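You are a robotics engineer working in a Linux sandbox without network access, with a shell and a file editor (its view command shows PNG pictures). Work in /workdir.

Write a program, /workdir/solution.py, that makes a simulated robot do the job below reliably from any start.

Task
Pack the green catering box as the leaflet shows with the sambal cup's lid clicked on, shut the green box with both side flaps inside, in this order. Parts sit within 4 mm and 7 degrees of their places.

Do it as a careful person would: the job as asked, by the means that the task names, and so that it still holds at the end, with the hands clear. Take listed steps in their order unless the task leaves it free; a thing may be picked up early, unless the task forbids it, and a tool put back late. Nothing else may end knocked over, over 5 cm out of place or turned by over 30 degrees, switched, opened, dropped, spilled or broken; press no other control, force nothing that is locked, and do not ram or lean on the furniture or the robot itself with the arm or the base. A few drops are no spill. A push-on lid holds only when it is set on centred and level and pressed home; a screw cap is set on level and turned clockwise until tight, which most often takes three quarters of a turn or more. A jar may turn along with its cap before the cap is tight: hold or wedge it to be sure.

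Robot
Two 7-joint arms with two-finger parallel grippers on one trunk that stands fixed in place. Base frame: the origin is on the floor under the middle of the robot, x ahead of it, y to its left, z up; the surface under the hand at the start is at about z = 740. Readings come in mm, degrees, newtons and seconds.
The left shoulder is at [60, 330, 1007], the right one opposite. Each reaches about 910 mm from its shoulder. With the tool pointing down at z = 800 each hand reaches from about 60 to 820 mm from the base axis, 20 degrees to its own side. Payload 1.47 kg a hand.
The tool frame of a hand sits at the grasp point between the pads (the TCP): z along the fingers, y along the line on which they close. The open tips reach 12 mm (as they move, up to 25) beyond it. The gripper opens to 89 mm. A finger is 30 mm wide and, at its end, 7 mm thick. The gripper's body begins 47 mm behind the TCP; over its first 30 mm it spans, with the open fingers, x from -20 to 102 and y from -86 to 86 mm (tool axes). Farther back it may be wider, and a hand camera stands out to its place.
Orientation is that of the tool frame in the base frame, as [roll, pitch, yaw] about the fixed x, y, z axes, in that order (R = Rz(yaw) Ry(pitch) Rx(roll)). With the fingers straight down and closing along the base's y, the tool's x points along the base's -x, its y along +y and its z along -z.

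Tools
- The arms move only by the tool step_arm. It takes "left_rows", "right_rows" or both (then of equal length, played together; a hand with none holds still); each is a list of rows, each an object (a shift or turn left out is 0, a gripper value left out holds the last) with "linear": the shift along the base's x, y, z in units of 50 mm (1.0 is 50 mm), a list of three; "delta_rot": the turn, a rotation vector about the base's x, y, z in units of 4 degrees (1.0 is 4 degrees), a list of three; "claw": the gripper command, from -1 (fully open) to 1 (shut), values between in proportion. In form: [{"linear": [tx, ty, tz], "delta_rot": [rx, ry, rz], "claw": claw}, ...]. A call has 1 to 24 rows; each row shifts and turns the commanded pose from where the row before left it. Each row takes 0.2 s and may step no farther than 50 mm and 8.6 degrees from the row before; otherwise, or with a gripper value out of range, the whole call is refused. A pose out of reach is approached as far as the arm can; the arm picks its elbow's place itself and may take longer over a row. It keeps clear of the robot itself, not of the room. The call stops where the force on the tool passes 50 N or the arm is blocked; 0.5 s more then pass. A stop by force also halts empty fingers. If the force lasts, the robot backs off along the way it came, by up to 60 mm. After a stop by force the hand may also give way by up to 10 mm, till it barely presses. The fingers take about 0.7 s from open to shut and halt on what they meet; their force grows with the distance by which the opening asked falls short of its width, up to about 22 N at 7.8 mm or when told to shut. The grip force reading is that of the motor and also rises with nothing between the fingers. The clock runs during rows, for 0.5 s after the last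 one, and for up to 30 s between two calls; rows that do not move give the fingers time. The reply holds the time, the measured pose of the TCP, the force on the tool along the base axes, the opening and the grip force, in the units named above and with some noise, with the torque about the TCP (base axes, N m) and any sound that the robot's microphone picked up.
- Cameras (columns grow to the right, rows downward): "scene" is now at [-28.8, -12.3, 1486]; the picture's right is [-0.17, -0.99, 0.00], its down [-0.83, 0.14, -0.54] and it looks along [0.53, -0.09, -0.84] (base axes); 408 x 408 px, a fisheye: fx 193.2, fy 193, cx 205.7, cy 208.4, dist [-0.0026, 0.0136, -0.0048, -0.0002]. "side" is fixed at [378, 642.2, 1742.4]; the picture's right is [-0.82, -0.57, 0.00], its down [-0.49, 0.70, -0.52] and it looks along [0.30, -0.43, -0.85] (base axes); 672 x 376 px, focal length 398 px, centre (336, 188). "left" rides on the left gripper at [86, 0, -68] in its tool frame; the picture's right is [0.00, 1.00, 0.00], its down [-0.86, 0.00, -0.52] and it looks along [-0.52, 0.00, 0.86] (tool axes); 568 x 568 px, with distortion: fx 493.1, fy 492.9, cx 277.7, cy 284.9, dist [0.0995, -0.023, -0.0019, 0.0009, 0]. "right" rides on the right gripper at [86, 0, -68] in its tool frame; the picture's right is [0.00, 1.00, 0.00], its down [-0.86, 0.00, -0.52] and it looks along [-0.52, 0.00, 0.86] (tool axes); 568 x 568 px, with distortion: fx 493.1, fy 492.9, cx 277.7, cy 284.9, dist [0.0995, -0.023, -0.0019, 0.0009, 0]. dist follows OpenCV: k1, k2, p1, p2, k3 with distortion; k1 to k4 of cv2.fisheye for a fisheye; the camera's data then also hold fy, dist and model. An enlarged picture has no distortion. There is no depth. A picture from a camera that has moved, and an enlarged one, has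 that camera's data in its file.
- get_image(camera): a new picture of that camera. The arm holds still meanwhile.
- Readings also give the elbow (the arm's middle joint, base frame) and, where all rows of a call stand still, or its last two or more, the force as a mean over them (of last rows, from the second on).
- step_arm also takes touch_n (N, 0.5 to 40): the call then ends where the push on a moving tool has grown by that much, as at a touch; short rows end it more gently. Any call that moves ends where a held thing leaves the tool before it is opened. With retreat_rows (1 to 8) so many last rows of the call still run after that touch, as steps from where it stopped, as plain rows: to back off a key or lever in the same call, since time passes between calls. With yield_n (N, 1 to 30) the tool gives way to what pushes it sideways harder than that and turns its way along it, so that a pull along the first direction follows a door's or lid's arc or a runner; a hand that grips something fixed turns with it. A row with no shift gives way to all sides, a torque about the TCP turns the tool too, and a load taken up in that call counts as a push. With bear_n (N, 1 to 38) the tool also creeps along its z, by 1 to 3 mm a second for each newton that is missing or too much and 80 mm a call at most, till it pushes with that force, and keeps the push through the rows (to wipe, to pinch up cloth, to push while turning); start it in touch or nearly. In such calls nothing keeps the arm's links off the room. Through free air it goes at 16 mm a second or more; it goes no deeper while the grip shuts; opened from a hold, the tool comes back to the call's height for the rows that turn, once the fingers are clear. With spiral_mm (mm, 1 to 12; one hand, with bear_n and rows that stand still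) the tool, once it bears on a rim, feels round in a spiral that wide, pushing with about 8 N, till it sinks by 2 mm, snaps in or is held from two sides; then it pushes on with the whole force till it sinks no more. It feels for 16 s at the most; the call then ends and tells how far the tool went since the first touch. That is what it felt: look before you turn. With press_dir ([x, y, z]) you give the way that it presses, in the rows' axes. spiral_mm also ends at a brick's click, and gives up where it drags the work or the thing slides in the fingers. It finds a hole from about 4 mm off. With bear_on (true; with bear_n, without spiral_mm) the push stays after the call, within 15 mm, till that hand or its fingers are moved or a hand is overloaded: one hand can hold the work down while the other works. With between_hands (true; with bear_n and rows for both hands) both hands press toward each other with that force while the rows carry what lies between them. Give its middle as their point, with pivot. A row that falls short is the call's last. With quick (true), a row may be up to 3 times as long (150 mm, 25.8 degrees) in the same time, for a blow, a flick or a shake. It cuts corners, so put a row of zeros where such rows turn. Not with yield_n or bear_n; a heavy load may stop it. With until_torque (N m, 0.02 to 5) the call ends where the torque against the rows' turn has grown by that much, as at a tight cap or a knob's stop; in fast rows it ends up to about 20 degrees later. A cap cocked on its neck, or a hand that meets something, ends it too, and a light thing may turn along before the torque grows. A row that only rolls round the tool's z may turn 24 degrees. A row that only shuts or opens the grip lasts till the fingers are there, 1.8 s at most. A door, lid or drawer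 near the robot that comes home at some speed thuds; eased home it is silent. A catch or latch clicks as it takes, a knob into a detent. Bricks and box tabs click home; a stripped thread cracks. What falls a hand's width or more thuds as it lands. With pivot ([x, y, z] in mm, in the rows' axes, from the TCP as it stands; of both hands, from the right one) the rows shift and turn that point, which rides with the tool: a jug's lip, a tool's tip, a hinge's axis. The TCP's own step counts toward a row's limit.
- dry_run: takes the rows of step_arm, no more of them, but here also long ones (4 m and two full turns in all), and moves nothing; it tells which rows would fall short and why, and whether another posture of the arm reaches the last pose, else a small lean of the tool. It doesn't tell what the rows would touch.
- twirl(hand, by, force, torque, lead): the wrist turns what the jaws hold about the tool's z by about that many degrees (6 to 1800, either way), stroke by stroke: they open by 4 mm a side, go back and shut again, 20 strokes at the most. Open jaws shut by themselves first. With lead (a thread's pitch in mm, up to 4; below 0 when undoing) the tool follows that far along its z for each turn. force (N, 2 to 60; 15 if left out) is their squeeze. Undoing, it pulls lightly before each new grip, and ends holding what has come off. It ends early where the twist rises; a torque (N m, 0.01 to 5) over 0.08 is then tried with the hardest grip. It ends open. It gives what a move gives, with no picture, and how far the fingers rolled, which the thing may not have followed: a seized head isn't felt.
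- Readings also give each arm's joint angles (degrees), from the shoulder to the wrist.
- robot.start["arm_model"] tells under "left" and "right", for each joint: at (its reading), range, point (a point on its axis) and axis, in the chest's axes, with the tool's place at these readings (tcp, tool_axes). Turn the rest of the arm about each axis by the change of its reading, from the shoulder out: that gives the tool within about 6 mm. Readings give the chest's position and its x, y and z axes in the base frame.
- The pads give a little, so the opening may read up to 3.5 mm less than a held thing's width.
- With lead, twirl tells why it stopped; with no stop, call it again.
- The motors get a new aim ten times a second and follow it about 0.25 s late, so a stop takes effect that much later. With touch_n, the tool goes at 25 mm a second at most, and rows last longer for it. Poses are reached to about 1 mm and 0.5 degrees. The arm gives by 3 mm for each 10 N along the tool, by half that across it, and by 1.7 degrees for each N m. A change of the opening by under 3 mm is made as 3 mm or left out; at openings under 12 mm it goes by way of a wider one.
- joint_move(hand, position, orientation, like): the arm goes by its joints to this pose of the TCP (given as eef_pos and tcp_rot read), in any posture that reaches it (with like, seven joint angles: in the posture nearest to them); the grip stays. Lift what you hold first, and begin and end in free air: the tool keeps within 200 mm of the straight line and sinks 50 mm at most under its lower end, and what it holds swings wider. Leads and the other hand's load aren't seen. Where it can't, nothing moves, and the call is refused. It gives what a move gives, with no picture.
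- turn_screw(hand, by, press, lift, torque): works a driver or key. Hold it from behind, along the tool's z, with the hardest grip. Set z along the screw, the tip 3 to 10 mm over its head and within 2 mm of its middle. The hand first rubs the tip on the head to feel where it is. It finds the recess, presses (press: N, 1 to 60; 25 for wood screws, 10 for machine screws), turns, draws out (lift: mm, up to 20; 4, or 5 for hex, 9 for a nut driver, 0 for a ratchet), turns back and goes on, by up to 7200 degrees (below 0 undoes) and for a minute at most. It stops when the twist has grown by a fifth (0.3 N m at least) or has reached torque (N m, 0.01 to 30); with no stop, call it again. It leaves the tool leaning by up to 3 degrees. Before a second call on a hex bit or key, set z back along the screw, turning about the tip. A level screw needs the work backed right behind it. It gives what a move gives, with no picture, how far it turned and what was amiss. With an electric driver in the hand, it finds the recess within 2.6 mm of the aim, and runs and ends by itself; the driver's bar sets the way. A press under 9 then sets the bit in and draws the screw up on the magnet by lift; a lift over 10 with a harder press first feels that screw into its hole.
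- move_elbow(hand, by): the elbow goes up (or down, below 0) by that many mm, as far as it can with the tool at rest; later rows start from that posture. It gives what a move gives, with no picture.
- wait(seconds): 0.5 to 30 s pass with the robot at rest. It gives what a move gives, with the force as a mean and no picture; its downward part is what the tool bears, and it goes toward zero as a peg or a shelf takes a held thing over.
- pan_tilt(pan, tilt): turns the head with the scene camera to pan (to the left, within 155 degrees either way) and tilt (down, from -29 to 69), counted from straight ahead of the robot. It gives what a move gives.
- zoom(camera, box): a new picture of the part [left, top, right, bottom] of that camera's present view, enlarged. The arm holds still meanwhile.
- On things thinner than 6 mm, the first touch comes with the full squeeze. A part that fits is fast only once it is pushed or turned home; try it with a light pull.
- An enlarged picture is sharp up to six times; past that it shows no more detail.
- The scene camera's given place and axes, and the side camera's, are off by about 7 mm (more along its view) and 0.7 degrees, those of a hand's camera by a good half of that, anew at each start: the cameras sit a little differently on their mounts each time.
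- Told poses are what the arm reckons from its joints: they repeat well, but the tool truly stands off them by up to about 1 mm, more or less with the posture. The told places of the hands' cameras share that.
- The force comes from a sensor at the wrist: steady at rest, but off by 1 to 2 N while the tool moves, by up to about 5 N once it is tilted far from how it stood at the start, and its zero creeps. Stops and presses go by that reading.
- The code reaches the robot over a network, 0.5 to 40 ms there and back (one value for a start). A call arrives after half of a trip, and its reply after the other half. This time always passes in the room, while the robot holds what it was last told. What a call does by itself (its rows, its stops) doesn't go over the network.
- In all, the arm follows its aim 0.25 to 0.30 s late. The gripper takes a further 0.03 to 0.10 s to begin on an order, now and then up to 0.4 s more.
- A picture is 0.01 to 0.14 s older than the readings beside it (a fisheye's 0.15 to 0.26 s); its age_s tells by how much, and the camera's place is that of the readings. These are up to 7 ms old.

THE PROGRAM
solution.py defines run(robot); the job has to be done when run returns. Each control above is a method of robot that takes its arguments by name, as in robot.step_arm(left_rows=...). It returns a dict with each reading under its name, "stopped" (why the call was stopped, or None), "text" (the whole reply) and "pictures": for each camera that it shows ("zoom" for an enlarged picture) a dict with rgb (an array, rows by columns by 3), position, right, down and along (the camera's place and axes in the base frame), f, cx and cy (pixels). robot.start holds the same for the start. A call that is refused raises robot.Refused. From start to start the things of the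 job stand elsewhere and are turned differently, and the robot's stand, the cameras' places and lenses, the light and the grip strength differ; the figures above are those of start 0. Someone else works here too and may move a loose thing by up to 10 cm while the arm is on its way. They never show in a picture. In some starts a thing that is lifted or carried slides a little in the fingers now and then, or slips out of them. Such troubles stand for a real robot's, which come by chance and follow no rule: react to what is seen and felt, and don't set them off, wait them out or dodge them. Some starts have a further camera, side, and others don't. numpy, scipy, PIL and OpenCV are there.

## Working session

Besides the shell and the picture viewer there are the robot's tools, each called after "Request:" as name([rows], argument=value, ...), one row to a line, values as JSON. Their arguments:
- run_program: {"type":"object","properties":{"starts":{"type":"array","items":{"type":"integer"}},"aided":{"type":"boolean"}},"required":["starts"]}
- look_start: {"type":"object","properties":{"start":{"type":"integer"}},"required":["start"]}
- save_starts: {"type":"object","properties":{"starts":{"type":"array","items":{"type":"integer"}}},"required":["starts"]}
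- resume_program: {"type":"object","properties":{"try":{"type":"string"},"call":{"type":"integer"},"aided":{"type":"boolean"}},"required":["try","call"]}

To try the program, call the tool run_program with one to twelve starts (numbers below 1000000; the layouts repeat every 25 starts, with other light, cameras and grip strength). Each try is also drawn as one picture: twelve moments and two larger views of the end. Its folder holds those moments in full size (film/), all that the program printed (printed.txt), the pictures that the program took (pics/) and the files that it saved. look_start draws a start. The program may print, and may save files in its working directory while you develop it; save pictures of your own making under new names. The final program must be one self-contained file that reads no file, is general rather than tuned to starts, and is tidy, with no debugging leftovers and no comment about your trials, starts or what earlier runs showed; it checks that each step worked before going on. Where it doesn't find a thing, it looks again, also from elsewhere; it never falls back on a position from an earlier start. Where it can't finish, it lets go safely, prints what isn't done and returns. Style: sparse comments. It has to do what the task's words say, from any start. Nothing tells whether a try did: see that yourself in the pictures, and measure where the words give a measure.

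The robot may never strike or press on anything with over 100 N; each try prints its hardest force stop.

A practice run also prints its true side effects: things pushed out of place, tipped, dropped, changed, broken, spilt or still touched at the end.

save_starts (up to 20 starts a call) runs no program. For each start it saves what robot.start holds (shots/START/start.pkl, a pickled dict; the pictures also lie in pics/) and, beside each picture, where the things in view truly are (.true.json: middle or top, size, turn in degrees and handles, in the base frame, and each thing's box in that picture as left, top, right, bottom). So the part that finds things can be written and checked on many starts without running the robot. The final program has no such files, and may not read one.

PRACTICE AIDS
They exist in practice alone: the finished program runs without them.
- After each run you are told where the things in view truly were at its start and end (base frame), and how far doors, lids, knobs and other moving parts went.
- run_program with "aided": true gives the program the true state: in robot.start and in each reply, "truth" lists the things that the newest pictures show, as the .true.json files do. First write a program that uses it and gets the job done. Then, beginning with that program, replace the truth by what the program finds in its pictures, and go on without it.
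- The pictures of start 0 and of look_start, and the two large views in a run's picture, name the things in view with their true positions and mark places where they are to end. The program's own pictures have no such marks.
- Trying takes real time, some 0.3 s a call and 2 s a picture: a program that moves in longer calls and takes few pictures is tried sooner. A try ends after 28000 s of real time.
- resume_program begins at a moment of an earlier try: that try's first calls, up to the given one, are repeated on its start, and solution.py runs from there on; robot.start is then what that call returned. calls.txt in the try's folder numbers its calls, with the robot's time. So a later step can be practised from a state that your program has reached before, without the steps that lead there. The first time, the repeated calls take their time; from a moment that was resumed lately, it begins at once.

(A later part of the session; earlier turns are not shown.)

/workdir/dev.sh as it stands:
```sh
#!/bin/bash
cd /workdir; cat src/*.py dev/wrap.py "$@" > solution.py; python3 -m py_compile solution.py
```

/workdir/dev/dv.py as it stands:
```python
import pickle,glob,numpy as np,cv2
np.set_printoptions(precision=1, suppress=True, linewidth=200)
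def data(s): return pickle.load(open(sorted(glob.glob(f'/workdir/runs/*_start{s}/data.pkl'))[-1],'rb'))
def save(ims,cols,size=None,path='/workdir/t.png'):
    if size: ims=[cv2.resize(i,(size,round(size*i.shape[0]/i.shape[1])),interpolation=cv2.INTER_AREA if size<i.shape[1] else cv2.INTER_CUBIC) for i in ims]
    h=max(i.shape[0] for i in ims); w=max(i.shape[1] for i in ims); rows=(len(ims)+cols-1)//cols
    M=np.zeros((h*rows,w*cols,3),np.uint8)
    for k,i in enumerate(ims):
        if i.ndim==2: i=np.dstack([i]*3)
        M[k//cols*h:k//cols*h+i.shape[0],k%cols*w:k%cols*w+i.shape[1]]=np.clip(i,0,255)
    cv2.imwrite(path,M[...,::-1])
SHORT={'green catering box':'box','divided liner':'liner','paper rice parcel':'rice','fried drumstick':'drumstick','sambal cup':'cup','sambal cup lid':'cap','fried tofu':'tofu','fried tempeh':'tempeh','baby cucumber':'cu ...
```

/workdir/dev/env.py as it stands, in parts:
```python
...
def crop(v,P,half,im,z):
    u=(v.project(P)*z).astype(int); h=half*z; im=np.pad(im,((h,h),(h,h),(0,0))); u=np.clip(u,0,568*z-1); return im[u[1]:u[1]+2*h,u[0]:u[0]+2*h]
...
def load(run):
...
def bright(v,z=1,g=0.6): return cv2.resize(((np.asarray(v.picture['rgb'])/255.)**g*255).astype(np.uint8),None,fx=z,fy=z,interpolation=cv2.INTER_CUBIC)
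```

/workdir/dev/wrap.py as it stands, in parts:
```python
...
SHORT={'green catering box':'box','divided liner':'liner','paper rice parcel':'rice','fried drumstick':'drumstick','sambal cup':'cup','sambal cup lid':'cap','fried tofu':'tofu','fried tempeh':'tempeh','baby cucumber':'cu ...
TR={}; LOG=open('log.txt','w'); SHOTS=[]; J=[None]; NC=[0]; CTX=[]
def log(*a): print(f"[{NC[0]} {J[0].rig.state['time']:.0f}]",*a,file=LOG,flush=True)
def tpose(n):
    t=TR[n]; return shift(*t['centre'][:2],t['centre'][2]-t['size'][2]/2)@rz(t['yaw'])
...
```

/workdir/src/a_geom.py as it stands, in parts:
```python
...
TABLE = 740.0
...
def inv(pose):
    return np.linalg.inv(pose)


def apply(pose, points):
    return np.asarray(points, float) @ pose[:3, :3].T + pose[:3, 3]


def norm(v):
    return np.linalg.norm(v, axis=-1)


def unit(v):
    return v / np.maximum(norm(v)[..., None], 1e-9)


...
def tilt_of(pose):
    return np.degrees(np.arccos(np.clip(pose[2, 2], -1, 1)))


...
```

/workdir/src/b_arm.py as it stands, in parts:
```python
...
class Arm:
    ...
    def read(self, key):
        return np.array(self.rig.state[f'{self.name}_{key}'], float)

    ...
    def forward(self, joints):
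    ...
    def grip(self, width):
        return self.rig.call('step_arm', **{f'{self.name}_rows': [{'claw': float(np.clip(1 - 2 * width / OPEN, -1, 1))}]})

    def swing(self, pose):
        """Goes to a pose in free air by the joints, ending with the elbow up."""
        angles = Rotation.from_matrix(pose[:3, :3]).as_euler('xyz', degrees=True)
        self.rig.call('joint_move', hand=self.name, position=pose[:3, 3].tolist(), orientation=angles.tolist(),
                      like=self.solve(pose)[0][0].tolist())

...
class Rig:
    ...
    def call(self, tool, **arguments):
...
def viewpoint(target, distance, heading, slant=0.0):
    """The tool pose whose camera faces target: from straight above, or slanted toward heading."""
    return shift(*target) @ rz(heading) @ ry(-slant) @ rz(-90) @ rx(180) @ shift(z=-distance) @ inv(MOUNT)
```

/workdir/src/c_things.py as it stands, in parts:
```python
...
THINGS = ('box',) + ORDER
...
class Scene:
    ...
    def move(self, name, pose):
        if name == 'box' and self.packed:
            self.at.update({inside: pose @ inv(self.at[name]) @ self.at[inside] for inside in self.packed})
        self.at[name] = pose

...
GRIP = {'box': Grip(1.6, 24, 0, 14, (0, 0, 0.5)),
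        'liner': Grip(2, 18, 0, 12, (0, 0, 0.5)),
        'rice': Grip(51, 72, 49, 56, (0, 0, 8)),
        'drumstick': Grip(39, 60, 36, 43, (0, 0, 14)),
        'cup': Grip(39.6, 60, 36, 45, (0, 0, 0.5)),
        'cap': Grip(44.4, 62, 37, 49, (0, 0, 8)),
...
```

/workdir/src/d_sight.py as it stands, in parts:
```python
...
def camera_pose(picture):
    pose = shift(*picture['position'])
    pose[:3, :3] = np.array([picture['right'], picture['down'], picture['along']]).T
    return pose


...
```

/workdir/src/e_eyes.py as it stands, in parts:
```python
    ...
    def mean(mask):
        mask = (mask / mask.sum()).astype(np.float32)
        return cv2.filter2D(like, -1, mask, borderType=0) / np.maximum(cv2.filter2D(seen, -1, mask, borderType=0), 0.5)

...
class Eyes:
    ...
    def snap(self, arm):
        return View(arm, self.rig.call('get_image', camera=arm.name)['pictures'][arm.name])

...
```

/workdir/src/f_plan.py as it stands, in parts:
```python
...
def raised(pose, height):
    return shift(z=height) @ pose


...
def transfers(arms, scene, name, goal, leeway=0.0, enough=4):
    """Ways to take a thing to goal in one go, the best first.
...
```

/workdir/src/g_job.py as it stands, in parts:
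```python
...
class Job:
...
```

View /workdir/t.png

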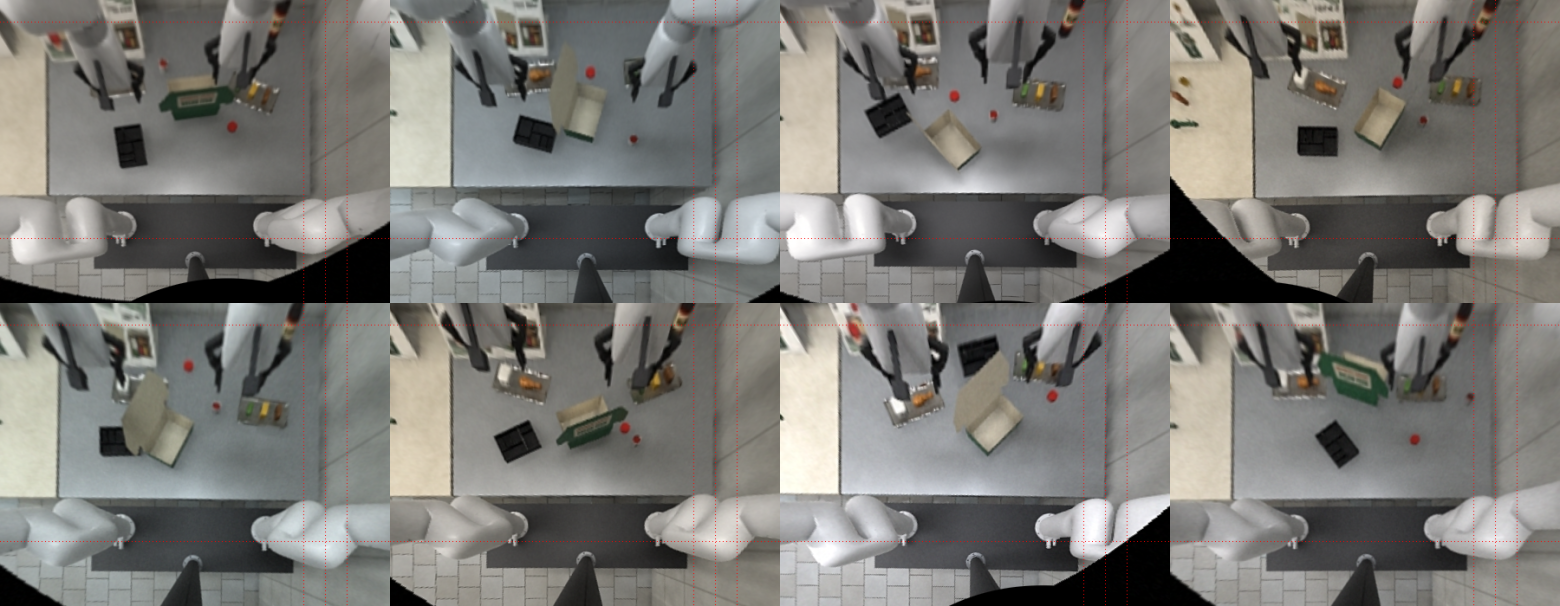

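```bash
cd /workdir; python3 - <<'E'
import json,glob,pickle,numpy as np
exec(open('/workdir/dev/env.py').read())
out=[]
for s in range(25):
    T={}
    for f in glob.glob(f'shots/{s}/pics/*.true.json')+glob.glob(f'shots/{s}/*.true.json'):
        d=json.load(open(f)); d=d if isinstance(d,list) else d.get('things',d)
        for t in d: T.setdefault(t['name'],t)
    st=pickle.load(open(f'shots/{s}/start.pkl','rb')); p=st['pictures']['scene']; C=camera_pose(p)
    X,Y=np.meshgrid(np.arange(420,100,-4.),np.arange(800,-900,-4.),indexing='ij'); P=apply(inv(C),np.stack([X,Y,X*0+740],-1))
    th=np.arctan2(norm(P[...,:2]),P[...,2]); uv=unit(P[...,:2])*th[...,None]*p['f']+(p['cx'],p['cy'])
    im=cv2.remap(np.asarray(p['rgb']),uv.astype(np.float32),None,cv2.INTER_LINEAR).astype(float)
    g=np.median(im[5:35],0); c=np.log(g[:,0]+1)-np.log(g[:,2]+1); d=c[:-4]-c[4:]; yl=Y[0,2+d[:100].argmax()]
    col=np.median(im[:,150:250],1).mean(-1); xf=X[2+(col[:-4]-col[4:]).argmax(),0]
    C=np.array([t['centre'] for n,t in T.items() if n in SHORT])
    out.append((s,yl,yl-1200,xf,C[:,1].min(),C[:,1].min()-yl+1200,C[:,1].max(),yl-C[:,1].max(),C[:,0].min(),C[:,0].max()))
print(np.array(out).astype(int))
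rig,V=load('021_start1'); R=rig.right
for j in ([41,-38,-9,132,-14,56,16],[-107,31,121,150,-50,30,30],[-136,46,158,140,-31,69,45]):
    pl,tu,pts,ax=R.forward(np.array([j],float)); print(pts[0].round().astype(int).tolist(),pl)
print(R.limits.tolist())
E
```

```text
[[   0  632 -568  196 -377  191  334  298  452  810]
 [   1  676 -524  204 -319  205  417  259  415  772]
 [   2  624 -576  212 -348  228  384  240  413  736]
 [   3  608 -592  212 -364  228  358  250  438  727]
 [   4  620 -580  216 -337  243  343  277  490  809]
 [   5  608 -592  200 -469  123  373  235  444  731]
 [   6  508 -692  200 -461  231  285  223  445  723]
 [   7  624 -576  204 -344  232  375  249  423  787]
 [   8  572 -628  244 -393  235  313  259  543  843]
 [   9  580 -620  248 -335  285  370  210  457  769]
 [  10  504 -696  196 -438  258  313  191  422  735]
 [  11  608 -592  240 -348  244  320  288  452  780]
 [  12  560 -640  200 -374  266  332  228  461  806]
 [  13  616 -584  204 -313  271  282  334  449  833]
 [  14  512 -688  204 -360  328  261  251  431  870]
 [  15  632 -568  192 -385  183  398  234  368  865]
 [  16  648 -552  196 -406  146  406  242  393  710]
 [  17  572 -628  220 -345  283  269  303  392  785]
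 [  18  536 -664  212 -383  281  316  220  455  830]
 [  19  684 -516  196 -196  320  410  274  442  796]
 [  20  636 -564  200 -334  230  388  248  492  771]
 [  21  644 -556  216 -320  236  358  286  425  788]
 [  22  780 -420  208 -412    8  272  508  434  795]
 [  23  688 -512  212 -201  311  368  320  401  797]
 [  24  684 -516  204 -308  208  425  259  500  798]]
[[60, -330, 1007], [60, -330, 1007], [-76, -448, 1238], [-40, -428, 1270], [251, -238, 1321], [251, -238, 1321], [349, -179, 1274]] [[ 420.3 -151.8 1145.7]]
[[60, -330, 1007], [60, -330, 1007], [16, -474, 1258], [66, -465, 1272], [331, -298, 1114], [331, -298, 1114], [409, -225, 1053]] [[ 467.6 -202.6  916.7]]
[[60, -330, 1007], [60, -330, 1007], [-92, -477, 1210], [-54, -467, 1245], [259, -311, 1284], [259, -311, 1284], [353, -276, 1212]] [[ 405.2 -288.5 1072.7]]
[[-175.0, 175.0], [-116.0, 118.0], [-175.0, 175.0], [-3.0, 181.0], [-175.0, 175.0], [-95.0, 178.0], [-175.0, 175.0]]
```

```bash
cd /workdir
cat > dev/x3.py <<'E'
def run(robot):
    job=Job(robot); sc=job.scene; L,R=job.arms
    for a in job.arms: a.swing(viewpoint([560,a.side*250,TABLE],500,0,10))
    for a in job.arms: job.eyes.snap(a)
    job.rig.call('get_image',camera='scene')
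    for n in THINGS:
        if n in TR: sc.at[n]=tpose(n)
    for a in job.arms: a.rest=a.pose
    asks={'tofu':(24,23,22.5,22,21.5,21,20.5,20,19),'tempeh':(20,19,18,17,16,15),'cucumber':(25,24,23,22,21,20),'rice':(52,51,50,49,48,47),'drumstick':(39,38,37,36,35,34),'cup':(39,38,37,36,35)}
    for n in asks:
        w=transfers(job.arms,sc,n,sc.at[n],3)
        if not w: continue
        w=w[0]; a=w.arm; G=sc.at[n]@w.turn@w.grasp; a.grip(GRIP[n].approach)
        a.swing(raised(G,200)); a.move(G,step=25); out=[]
        for x in asks[n]:
            a.grip(x); r1=(a.width,float(a.read('finger_force'))); job.rig.call('wait',seconds=1); r2=(a.width,float(a.read('finger_force')))
            out.append(f'{x}:{r1[0]:.1f}/{r1[1]:.1f}'+(f'>{r2[0]:.1f}/{r2[1]:.1f}' if abs(r1[1]-r2[1])>1 else ''))
            a.grip(GRIP[n].approach)
        print(n,f'{180-tilt_of(G):.0f}',*out)
        a.move(raised(G,200)); a.swing(a.rest)
E
./dev.sh dev/x3.py
```

```text
(no output)
```

Request:
run_program(starts=[11,6,1], aided=true)

```text
start 11: the program ran to its end; ended at 215 s after 149 calls; force stops 0; side effects: none; picture: runs/022_start11/film.png
truly, at the start (base frame, mm): green catering box middle [560.0, 6.0, 769.0], turned -16.0 degrees; divided liner middle [484.0, 232.0, 753.0], turned -105.0 degrees; paper rice parcel middle [735.0, 320.0, 764.0], turned -81.0 degrees; baby cucumber middle [769.0, -221.0, 756.0], turned -5.0 degrees; fried drumstick middle [752.0, 212.0, 760.0], turned -73.0 degrees; sambal cup middle [452.0, -209.0, 755.0], turned 15.0 degrees; fried tofu middle [775.0, -285.0, 758.0], turned -90.0 degrees; fried tempeh middle [780.0, -348.0, 760.0], turned -81.0 degrees; sambal cup lid middle [774.0, -18.0, 745.0], turned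 -177.0 degrees; lid side flap middle [465.0, 122.0, 856.0], turned to -0.0 degrees (shut 101.0, open 0.0); box lid middle [584.0, 89.0, 865.0], turned to -8.1 degrees (shut 97.0, open 0.0); lid side flap middle [701.0, 53.0, 856.0], turned to -0.0 degrees (shut 101.0, open 0.0)
truly, at the end (base frame, mm): green catering box middle [560.0, 6.0, 769.0], turned -16.0 degrees; divided liner middle [484.0, 232.0, 753.0], turned -105.0 degrees; paper rice parcel middle [735.0, 321.0, 764.0], turned -81.0 degrees; baby cucumber middle [769.0, -220.0, 756.0], turned -6.0 degrees; fried drumstick middle [753.0, 211.0, 760.0], turned -73.0 degrees; sambal cup middle [452.0, -209.0, 755.0], turned 15.0 degrees; fried tofu middle [795.0, -286.0, 758.0], turned -93.0 degrees; fried tempeh middle [780.0, -346.0, 760.0], turned -80.0 degrees; sambal cup lid middle [774.0, -18.0, 745.0], turned -177.0 degrees; lid side flap middle [465.0, 122.0, 856.0], turned to -0.0 degrees (shut 101.0, open 0.0); box lid middle [584.0, 89.0, 865.0], turned to -8.1 degrees (shut 97.0, open 0.0); lid side flap middle [701.0, 53.0, 856.0], turned to -0.0 degrees (shut 101.0, open 0.0)
truly, parts that move: lid side flap turns from 101 (shut) to 0 (open) degrees: -0 at the start, -0 to -0 on the way, -0 at the end; box lid turns from 97 (shut) to 0 (open) degrees: -8.1 at the start, -8.1 to -8.1 on the way, -8.1 at the end; lid side flap turns from 101 (shut) to 0 (open) degrees: -0 at the start, -0 to -0 on the way, -0 at the end
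tofu 12 24:24.5/0.8 23:23.2/0.7 22.5:22.9/0.6 22:22.0/0.8 21.5:22.0/2.0 21:21.7/1.9 20.5:21.1/1.6 20:20.1/6.8>20.5/0.8 19:17.1/17.7>19.5/1.5
tempeh 12 20:20.1/1.1 19:20.1/1.8 18:19.5/3.4 17:19.5/7.2 16:19.2/9.6 15:19.2/12.2
cucumber 12 25:25.1/0.0 24:23.6/19.8>24.8/1.4 23:24.8/4.0 22:24.5/7.0 21:23.9/9.6 20:23.9/12.1
rice 0 52:53.3/1.8 51:52.4/3.1 50:52.1/4.6 49:51.5/7.7 48:50.8/9.4 47:50.8/11.8
drumstick 19 39:39.7/0.3 38:38.8/3.2 37:38.8/4.0 36:38.4/6.5 35:38.4/8.4 34:38.1/11.4
cup 0 39:39.7/0.6 38:39.7/3.2 37:39.7/3.7 36:39.7/6.7 35:39.7/20.8

start 6: the program ran to its end; ended at 206 s after 149 calls; force stops 0; side effects: none; picture: runs/022_start6/film.png
truly, at the start (base frame, mm): green catering box middle [519.0, -57.0, 769.0], turned 148.0 degrees; divided liner middle [445.0, 223.0, 753.0], turned 88.0 degrees; paper rice parcel middle [723.0, 285.0, 764.0], turned -113.0 degrees; baby cucumber middle [673.0, -334.0, 756.0], turned -16.0 degrees; fried drumstick middle [681.0, 184.0, 760.0], turned -105.0 degrees; sambal cup middle [523.0, -250.0, 755.0], turned -126.0 degrees; fried tofu middle [666.0, -398.0, 758.0], turned -101.0 degrees; fried tempeh middle [660.0, -461.0, 760.0], turned -92.0 degrees; sambal cup lid middle [710.0, -141.0, 745.0], turned 2.0 degrees; box lid middle [473.0, -130.0, 865.0], turned to -8.1 degrees (shut 97.0, open 0.0); lid side flap middle [370.0, -63.0, 856.0], turned to -0.0 degrees (shut 101.0, open 0.0); lid side flap middle [578.0, -194.0, 856.0], turned to -0.0 degrees (shut 101.0, open 0.0); shallow steel dish middle [698.0, 225.0, 746.0], turned -113.0 degrees
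truly, at the end (base frame, mm): green catering box middle [519.0, -57.0, 769.0], turned 148.0 degrees; divided liner middle [445.0, 223.0, 753.0], turned 88.0 degrees; paper rice parcel middle [723.0, 285.0, 764.0], turned -112.0 degrees; baby cucumber middle [673.0, -333.0, 756.0], turned -18.0 degrees; fried drumstick middle [680.0, 184.0, 760.0], turned -104.0 degrees; sambal cup middle [522.0, -250.0, 755.0], turned -126.0 degrees; fried tofu middle [667.0, -398.0, 758.0], turned -99.0 degrees; fried tempeh middle [660.0, -460.0, 760.0], turned -92.0 degrees; sambal cup lid middle [710.0, -141.0, 745.0], turned 2.0 degrees; box lid middle [473.0, -130.0, 865.0], turned to -8.1 degrees (shut 97.0, open 0.0); lid side flap middle [578.0, -194.0, 856.0], turned to -0.0 degrees (shut 101.0, open 0.0); lid side flap middle [370.0, -63.0, 856.0], turned to -0.0 degrees (shut 101.0, open 0.0)
truly, parts that move: box lid turns from 97 (shut) to 0 (open) degrees: -8.1 at the start, -8.1 to -8.1 on the way, -8.1 at the end; lid side flap turns from 101 (shut) to 0 (open) degrees: -0 at the start, -0 to -0 on the way, -0 at the end; lid side flap turns from 101 (shut) to 0 (open) degrees: -0 at the start, -0 to -0 on the way, -0 at the end
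tofu 0 24:24.4/0.9 23:24.0/1.8 22.5:23.6/2.0 22:23.2/1.7 21.5:22.3/2.5 21:22.8/2.7 20.5:22.3/2.7 20:22.1/3.5 19:21.1/5.2
tempeh 0 20:20.4/1.1 19:19.6/8.4>19.9/5.4 18:19.9/4.1 17:19.9/5.9 16:19.6/7.8 15:19.6/8.5
cucumber 0 25:25.6/0.8 24:25.2/3.1 23:25.2/4.0 22:25.2/5.8 21:24.8/8.0 20:24.8/8.1
rice 0 52:53.2/1.9 51:52.8/3.0 50:52.4/3.6 49:52.0/5.0 48:51.6/7.8 47:51.1/8.5
drumstick 19 39:39.1/0.4 38:39.1/1.1>39.1/2.4 37:38.9/3.2 36:38.9/3.9 35:38.4/5.5 34:37.9/7.7
cup 12 39:39.6/0.8 38:39.6/1.7 37:39.6/3.5 36:39.6/5.6 35:39.6/20.8

start 1: the program ran to its end; ended at 202 s after 149 calls; force stops 0; side effects: none; picture: runs/022_start1/film.png
truly, at the start (base frame, mm): green catering box middle [616.0, 5.0, 769.0], turned 97.0 degrees; divided liner middle [415.0, 288.0, 753.0], turned -171.0 degrees; paper rice parcel middle [703.0, 417.0, 764.0], turned -83.0 degrees; baby cucumber middle [684.0, -200.0, 756.0], turned -32.0 degrees; fried drumstick middle [717.0, 308.0, 760.0], turned -75.0 degrees; sambal cup middle [772.0, 139.0, 755.0], turned 128.0 degrees; fried tofu middle [659.0, -260.0, 758.0], turned -117.0 degrees; fried tempeh middle [635.0, -319.0, 760.0], turned -108.0 degrees; sambal cup lid middle [509.0, -171.0, 745.0], turned -100.0 degrees; lid side flap middle [548.0, -128.0, 856.0], turned to -0.0 degrees (shut 101.0, open 0.0); box lid middle [530.0, -7.0, 865.0], turned to -8.1 degrees (shut 97.0, open 0.0); lid side flap middle [516.0, 116.0, 856.0], turned to -0.0 degrees (shut 101.0, open 0.0); shallow steel dish middle [659.0, -260.0, 746.0], turned -112.0 degrees; shallow steel dish middle [711.0, 353.0, 746.0], turned -83.0 degrees
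truly, at the end (base frame, mm): green catering box middle [616.0, 5.0, 769.0], turned 97.0 degrees; divided liner middle [415.0, 288.0, 753.0], turned -171.0 degrees; paper rice parcel middle [703.0, 417.0, 764.0], turned -83.0 degrees; baby cucumber middle [684.0, -200.0, 756.0], turned -34.0 degrees; fried drumstick middle [716.0, 308.0, 760.0], turned -74.0 degrees; sambal cup middle [772.0, 139.0, 755.0], turned 128.0 degrees; fried tofu middle [658.0, -261.0, 758.0], turned -115.0 degrees; fried tempeh middle [635.0, -319.0, 760.0], turned -108.0 degrees; sambal cup lid middle [509.0, -171.0, 745.0], turned -100.0 degrees; lid side flap middle [516.0, 116.0, 856.0], turned to -0.0 degrees (shut 101.0, open 0.0); lid side flap middle [548.0, -128.0, 856.0], turned to -0.0 degrees (shut 101.0, open 0.0); box lid middle [530.0, -7.0, 865.0], turned to -8.1 degrees (shut 97.0, open 0.0); shallow steel dish middle [659.0, -260.0, 746.0], turned -112.0 degrees
truly, parts that move: lid side flap turns from 101 (shut) to 0 (open) degrees: -0 at the start, -0 to -0 on the way, -0 at the end; box lid turns from 97 (shut) to 0 (open) degrees: -8.1 at the start, -8.1 to -8.1 on the way, -8.1 at the end; lid side flap turns from 101 (shut) to 0 (open) degrees: -0 at the start, -0 to -0 on the way, -0 at the end
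tofu 0 24:24.1/1.2 23:23.7/1.7 22.5:23.3/1.7 22:23.3/2.3 21.5:22.9/1.7>22.9/2.7 21:21.8/3.5 20.5:21.8/3.1 20:21.5/4.3 19:21.1/4.0
tempeh 0 20:20.4/0.6 19:19.6/8.9>19.2/0.6 18:18.5/10.4>18.5/2.0 17:18.5/2.8 16:18.5/4.2 15:18.1/7.4
cucumber 0 25:25.5/2.2 24:25.2/2.2 23:24.8/4.5 22:24.8/7.2 21:24.8/8.5 20:24.8/10.1
rice 0 52:52.9/2.7 51:52.5/3.7 50:52.2/4.6 49:51.4/6.7 48:51.4/7.4 47:50.7/10.0
drumstick 19 39:39.6/0.0 38:38.9/3.0 37:38.5/4.5 36:38.5/4.9 35:38.5/7.3 34:38.1/10.0
cup 12 39:39.6/0.8 38:39.6/27.1 37:39.6/16.6 36:39.6/18.7 35:39.6/18.5
```

```bash
cd /workdir; python3 - <<'E'
exec(open('/workdir/dev/env.py').read())
rig,V=load('021_start11'); ims=[]
for i in (53,54,55,58,59,64):
    v=V[i]; print(i,v.s['truth']['tofu'],180-tilt_of(v.tool)); ims.append(crop(v,apply(v.T['tofu'],(0,0,14)),150 if i in(54,55,59,64) else 75,bright(v,2),2))
save(ims,6,260)
E
```

```text
53 {'name': 'fried tofu', 'centre': [775.0, -285.0, 758.0], 'size': [27.0, 56.0, 29.0], 'yaw': -90.0, 'tilt': 0, 'foot_top_z': [744.0, 773.0]} 31.39922652865775
54 {'name': 'fried tofu', 'centre': [775.0, -285.0, 758.0], 'size': [27.0, 56.0, 29.0], 'yaw': -90.0, 'tilt': 0, 'foot_top_z': [744.0, 773.0]} 12.078562379162264
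55 {'name': 'fried tofu', 'centre': [775.0, -284.0, 758.0], 'size': [27.0, 56.0, 29.0], 'yaw': -88.0, 'tilt': 0, 'foot_top_z': [744.0, 773.0]} 12.196969232815519
58 {'name': 'fried tofu', 'centre': [775.0, -284.0, 758.0], 'size': [27.0, 56.0, 29.0], 'yaw': -88.0, 'tilt': 0, 'foot_top_z': [744.0, 773.0]} 31.285310292844343
59 {'name': 'fried tofu', 'centre': [775.0, -284.0, 758.0], 'size': [27.0, 56.0, 29.0], 'yaw': -88.0, 'tilt': 0, 'foot_top_z': [744.0, 773.0]} 11.929486696927
64 {'name': 'fried tofu', 'centre': [774.0, -283.0, 758.0], 'size': [27.0, 56.0, 29.0], 'yaw': -85.0, 'tilt': 0, 'foot_top_z': [744.0, 773.0]} 11.767946323844171
```

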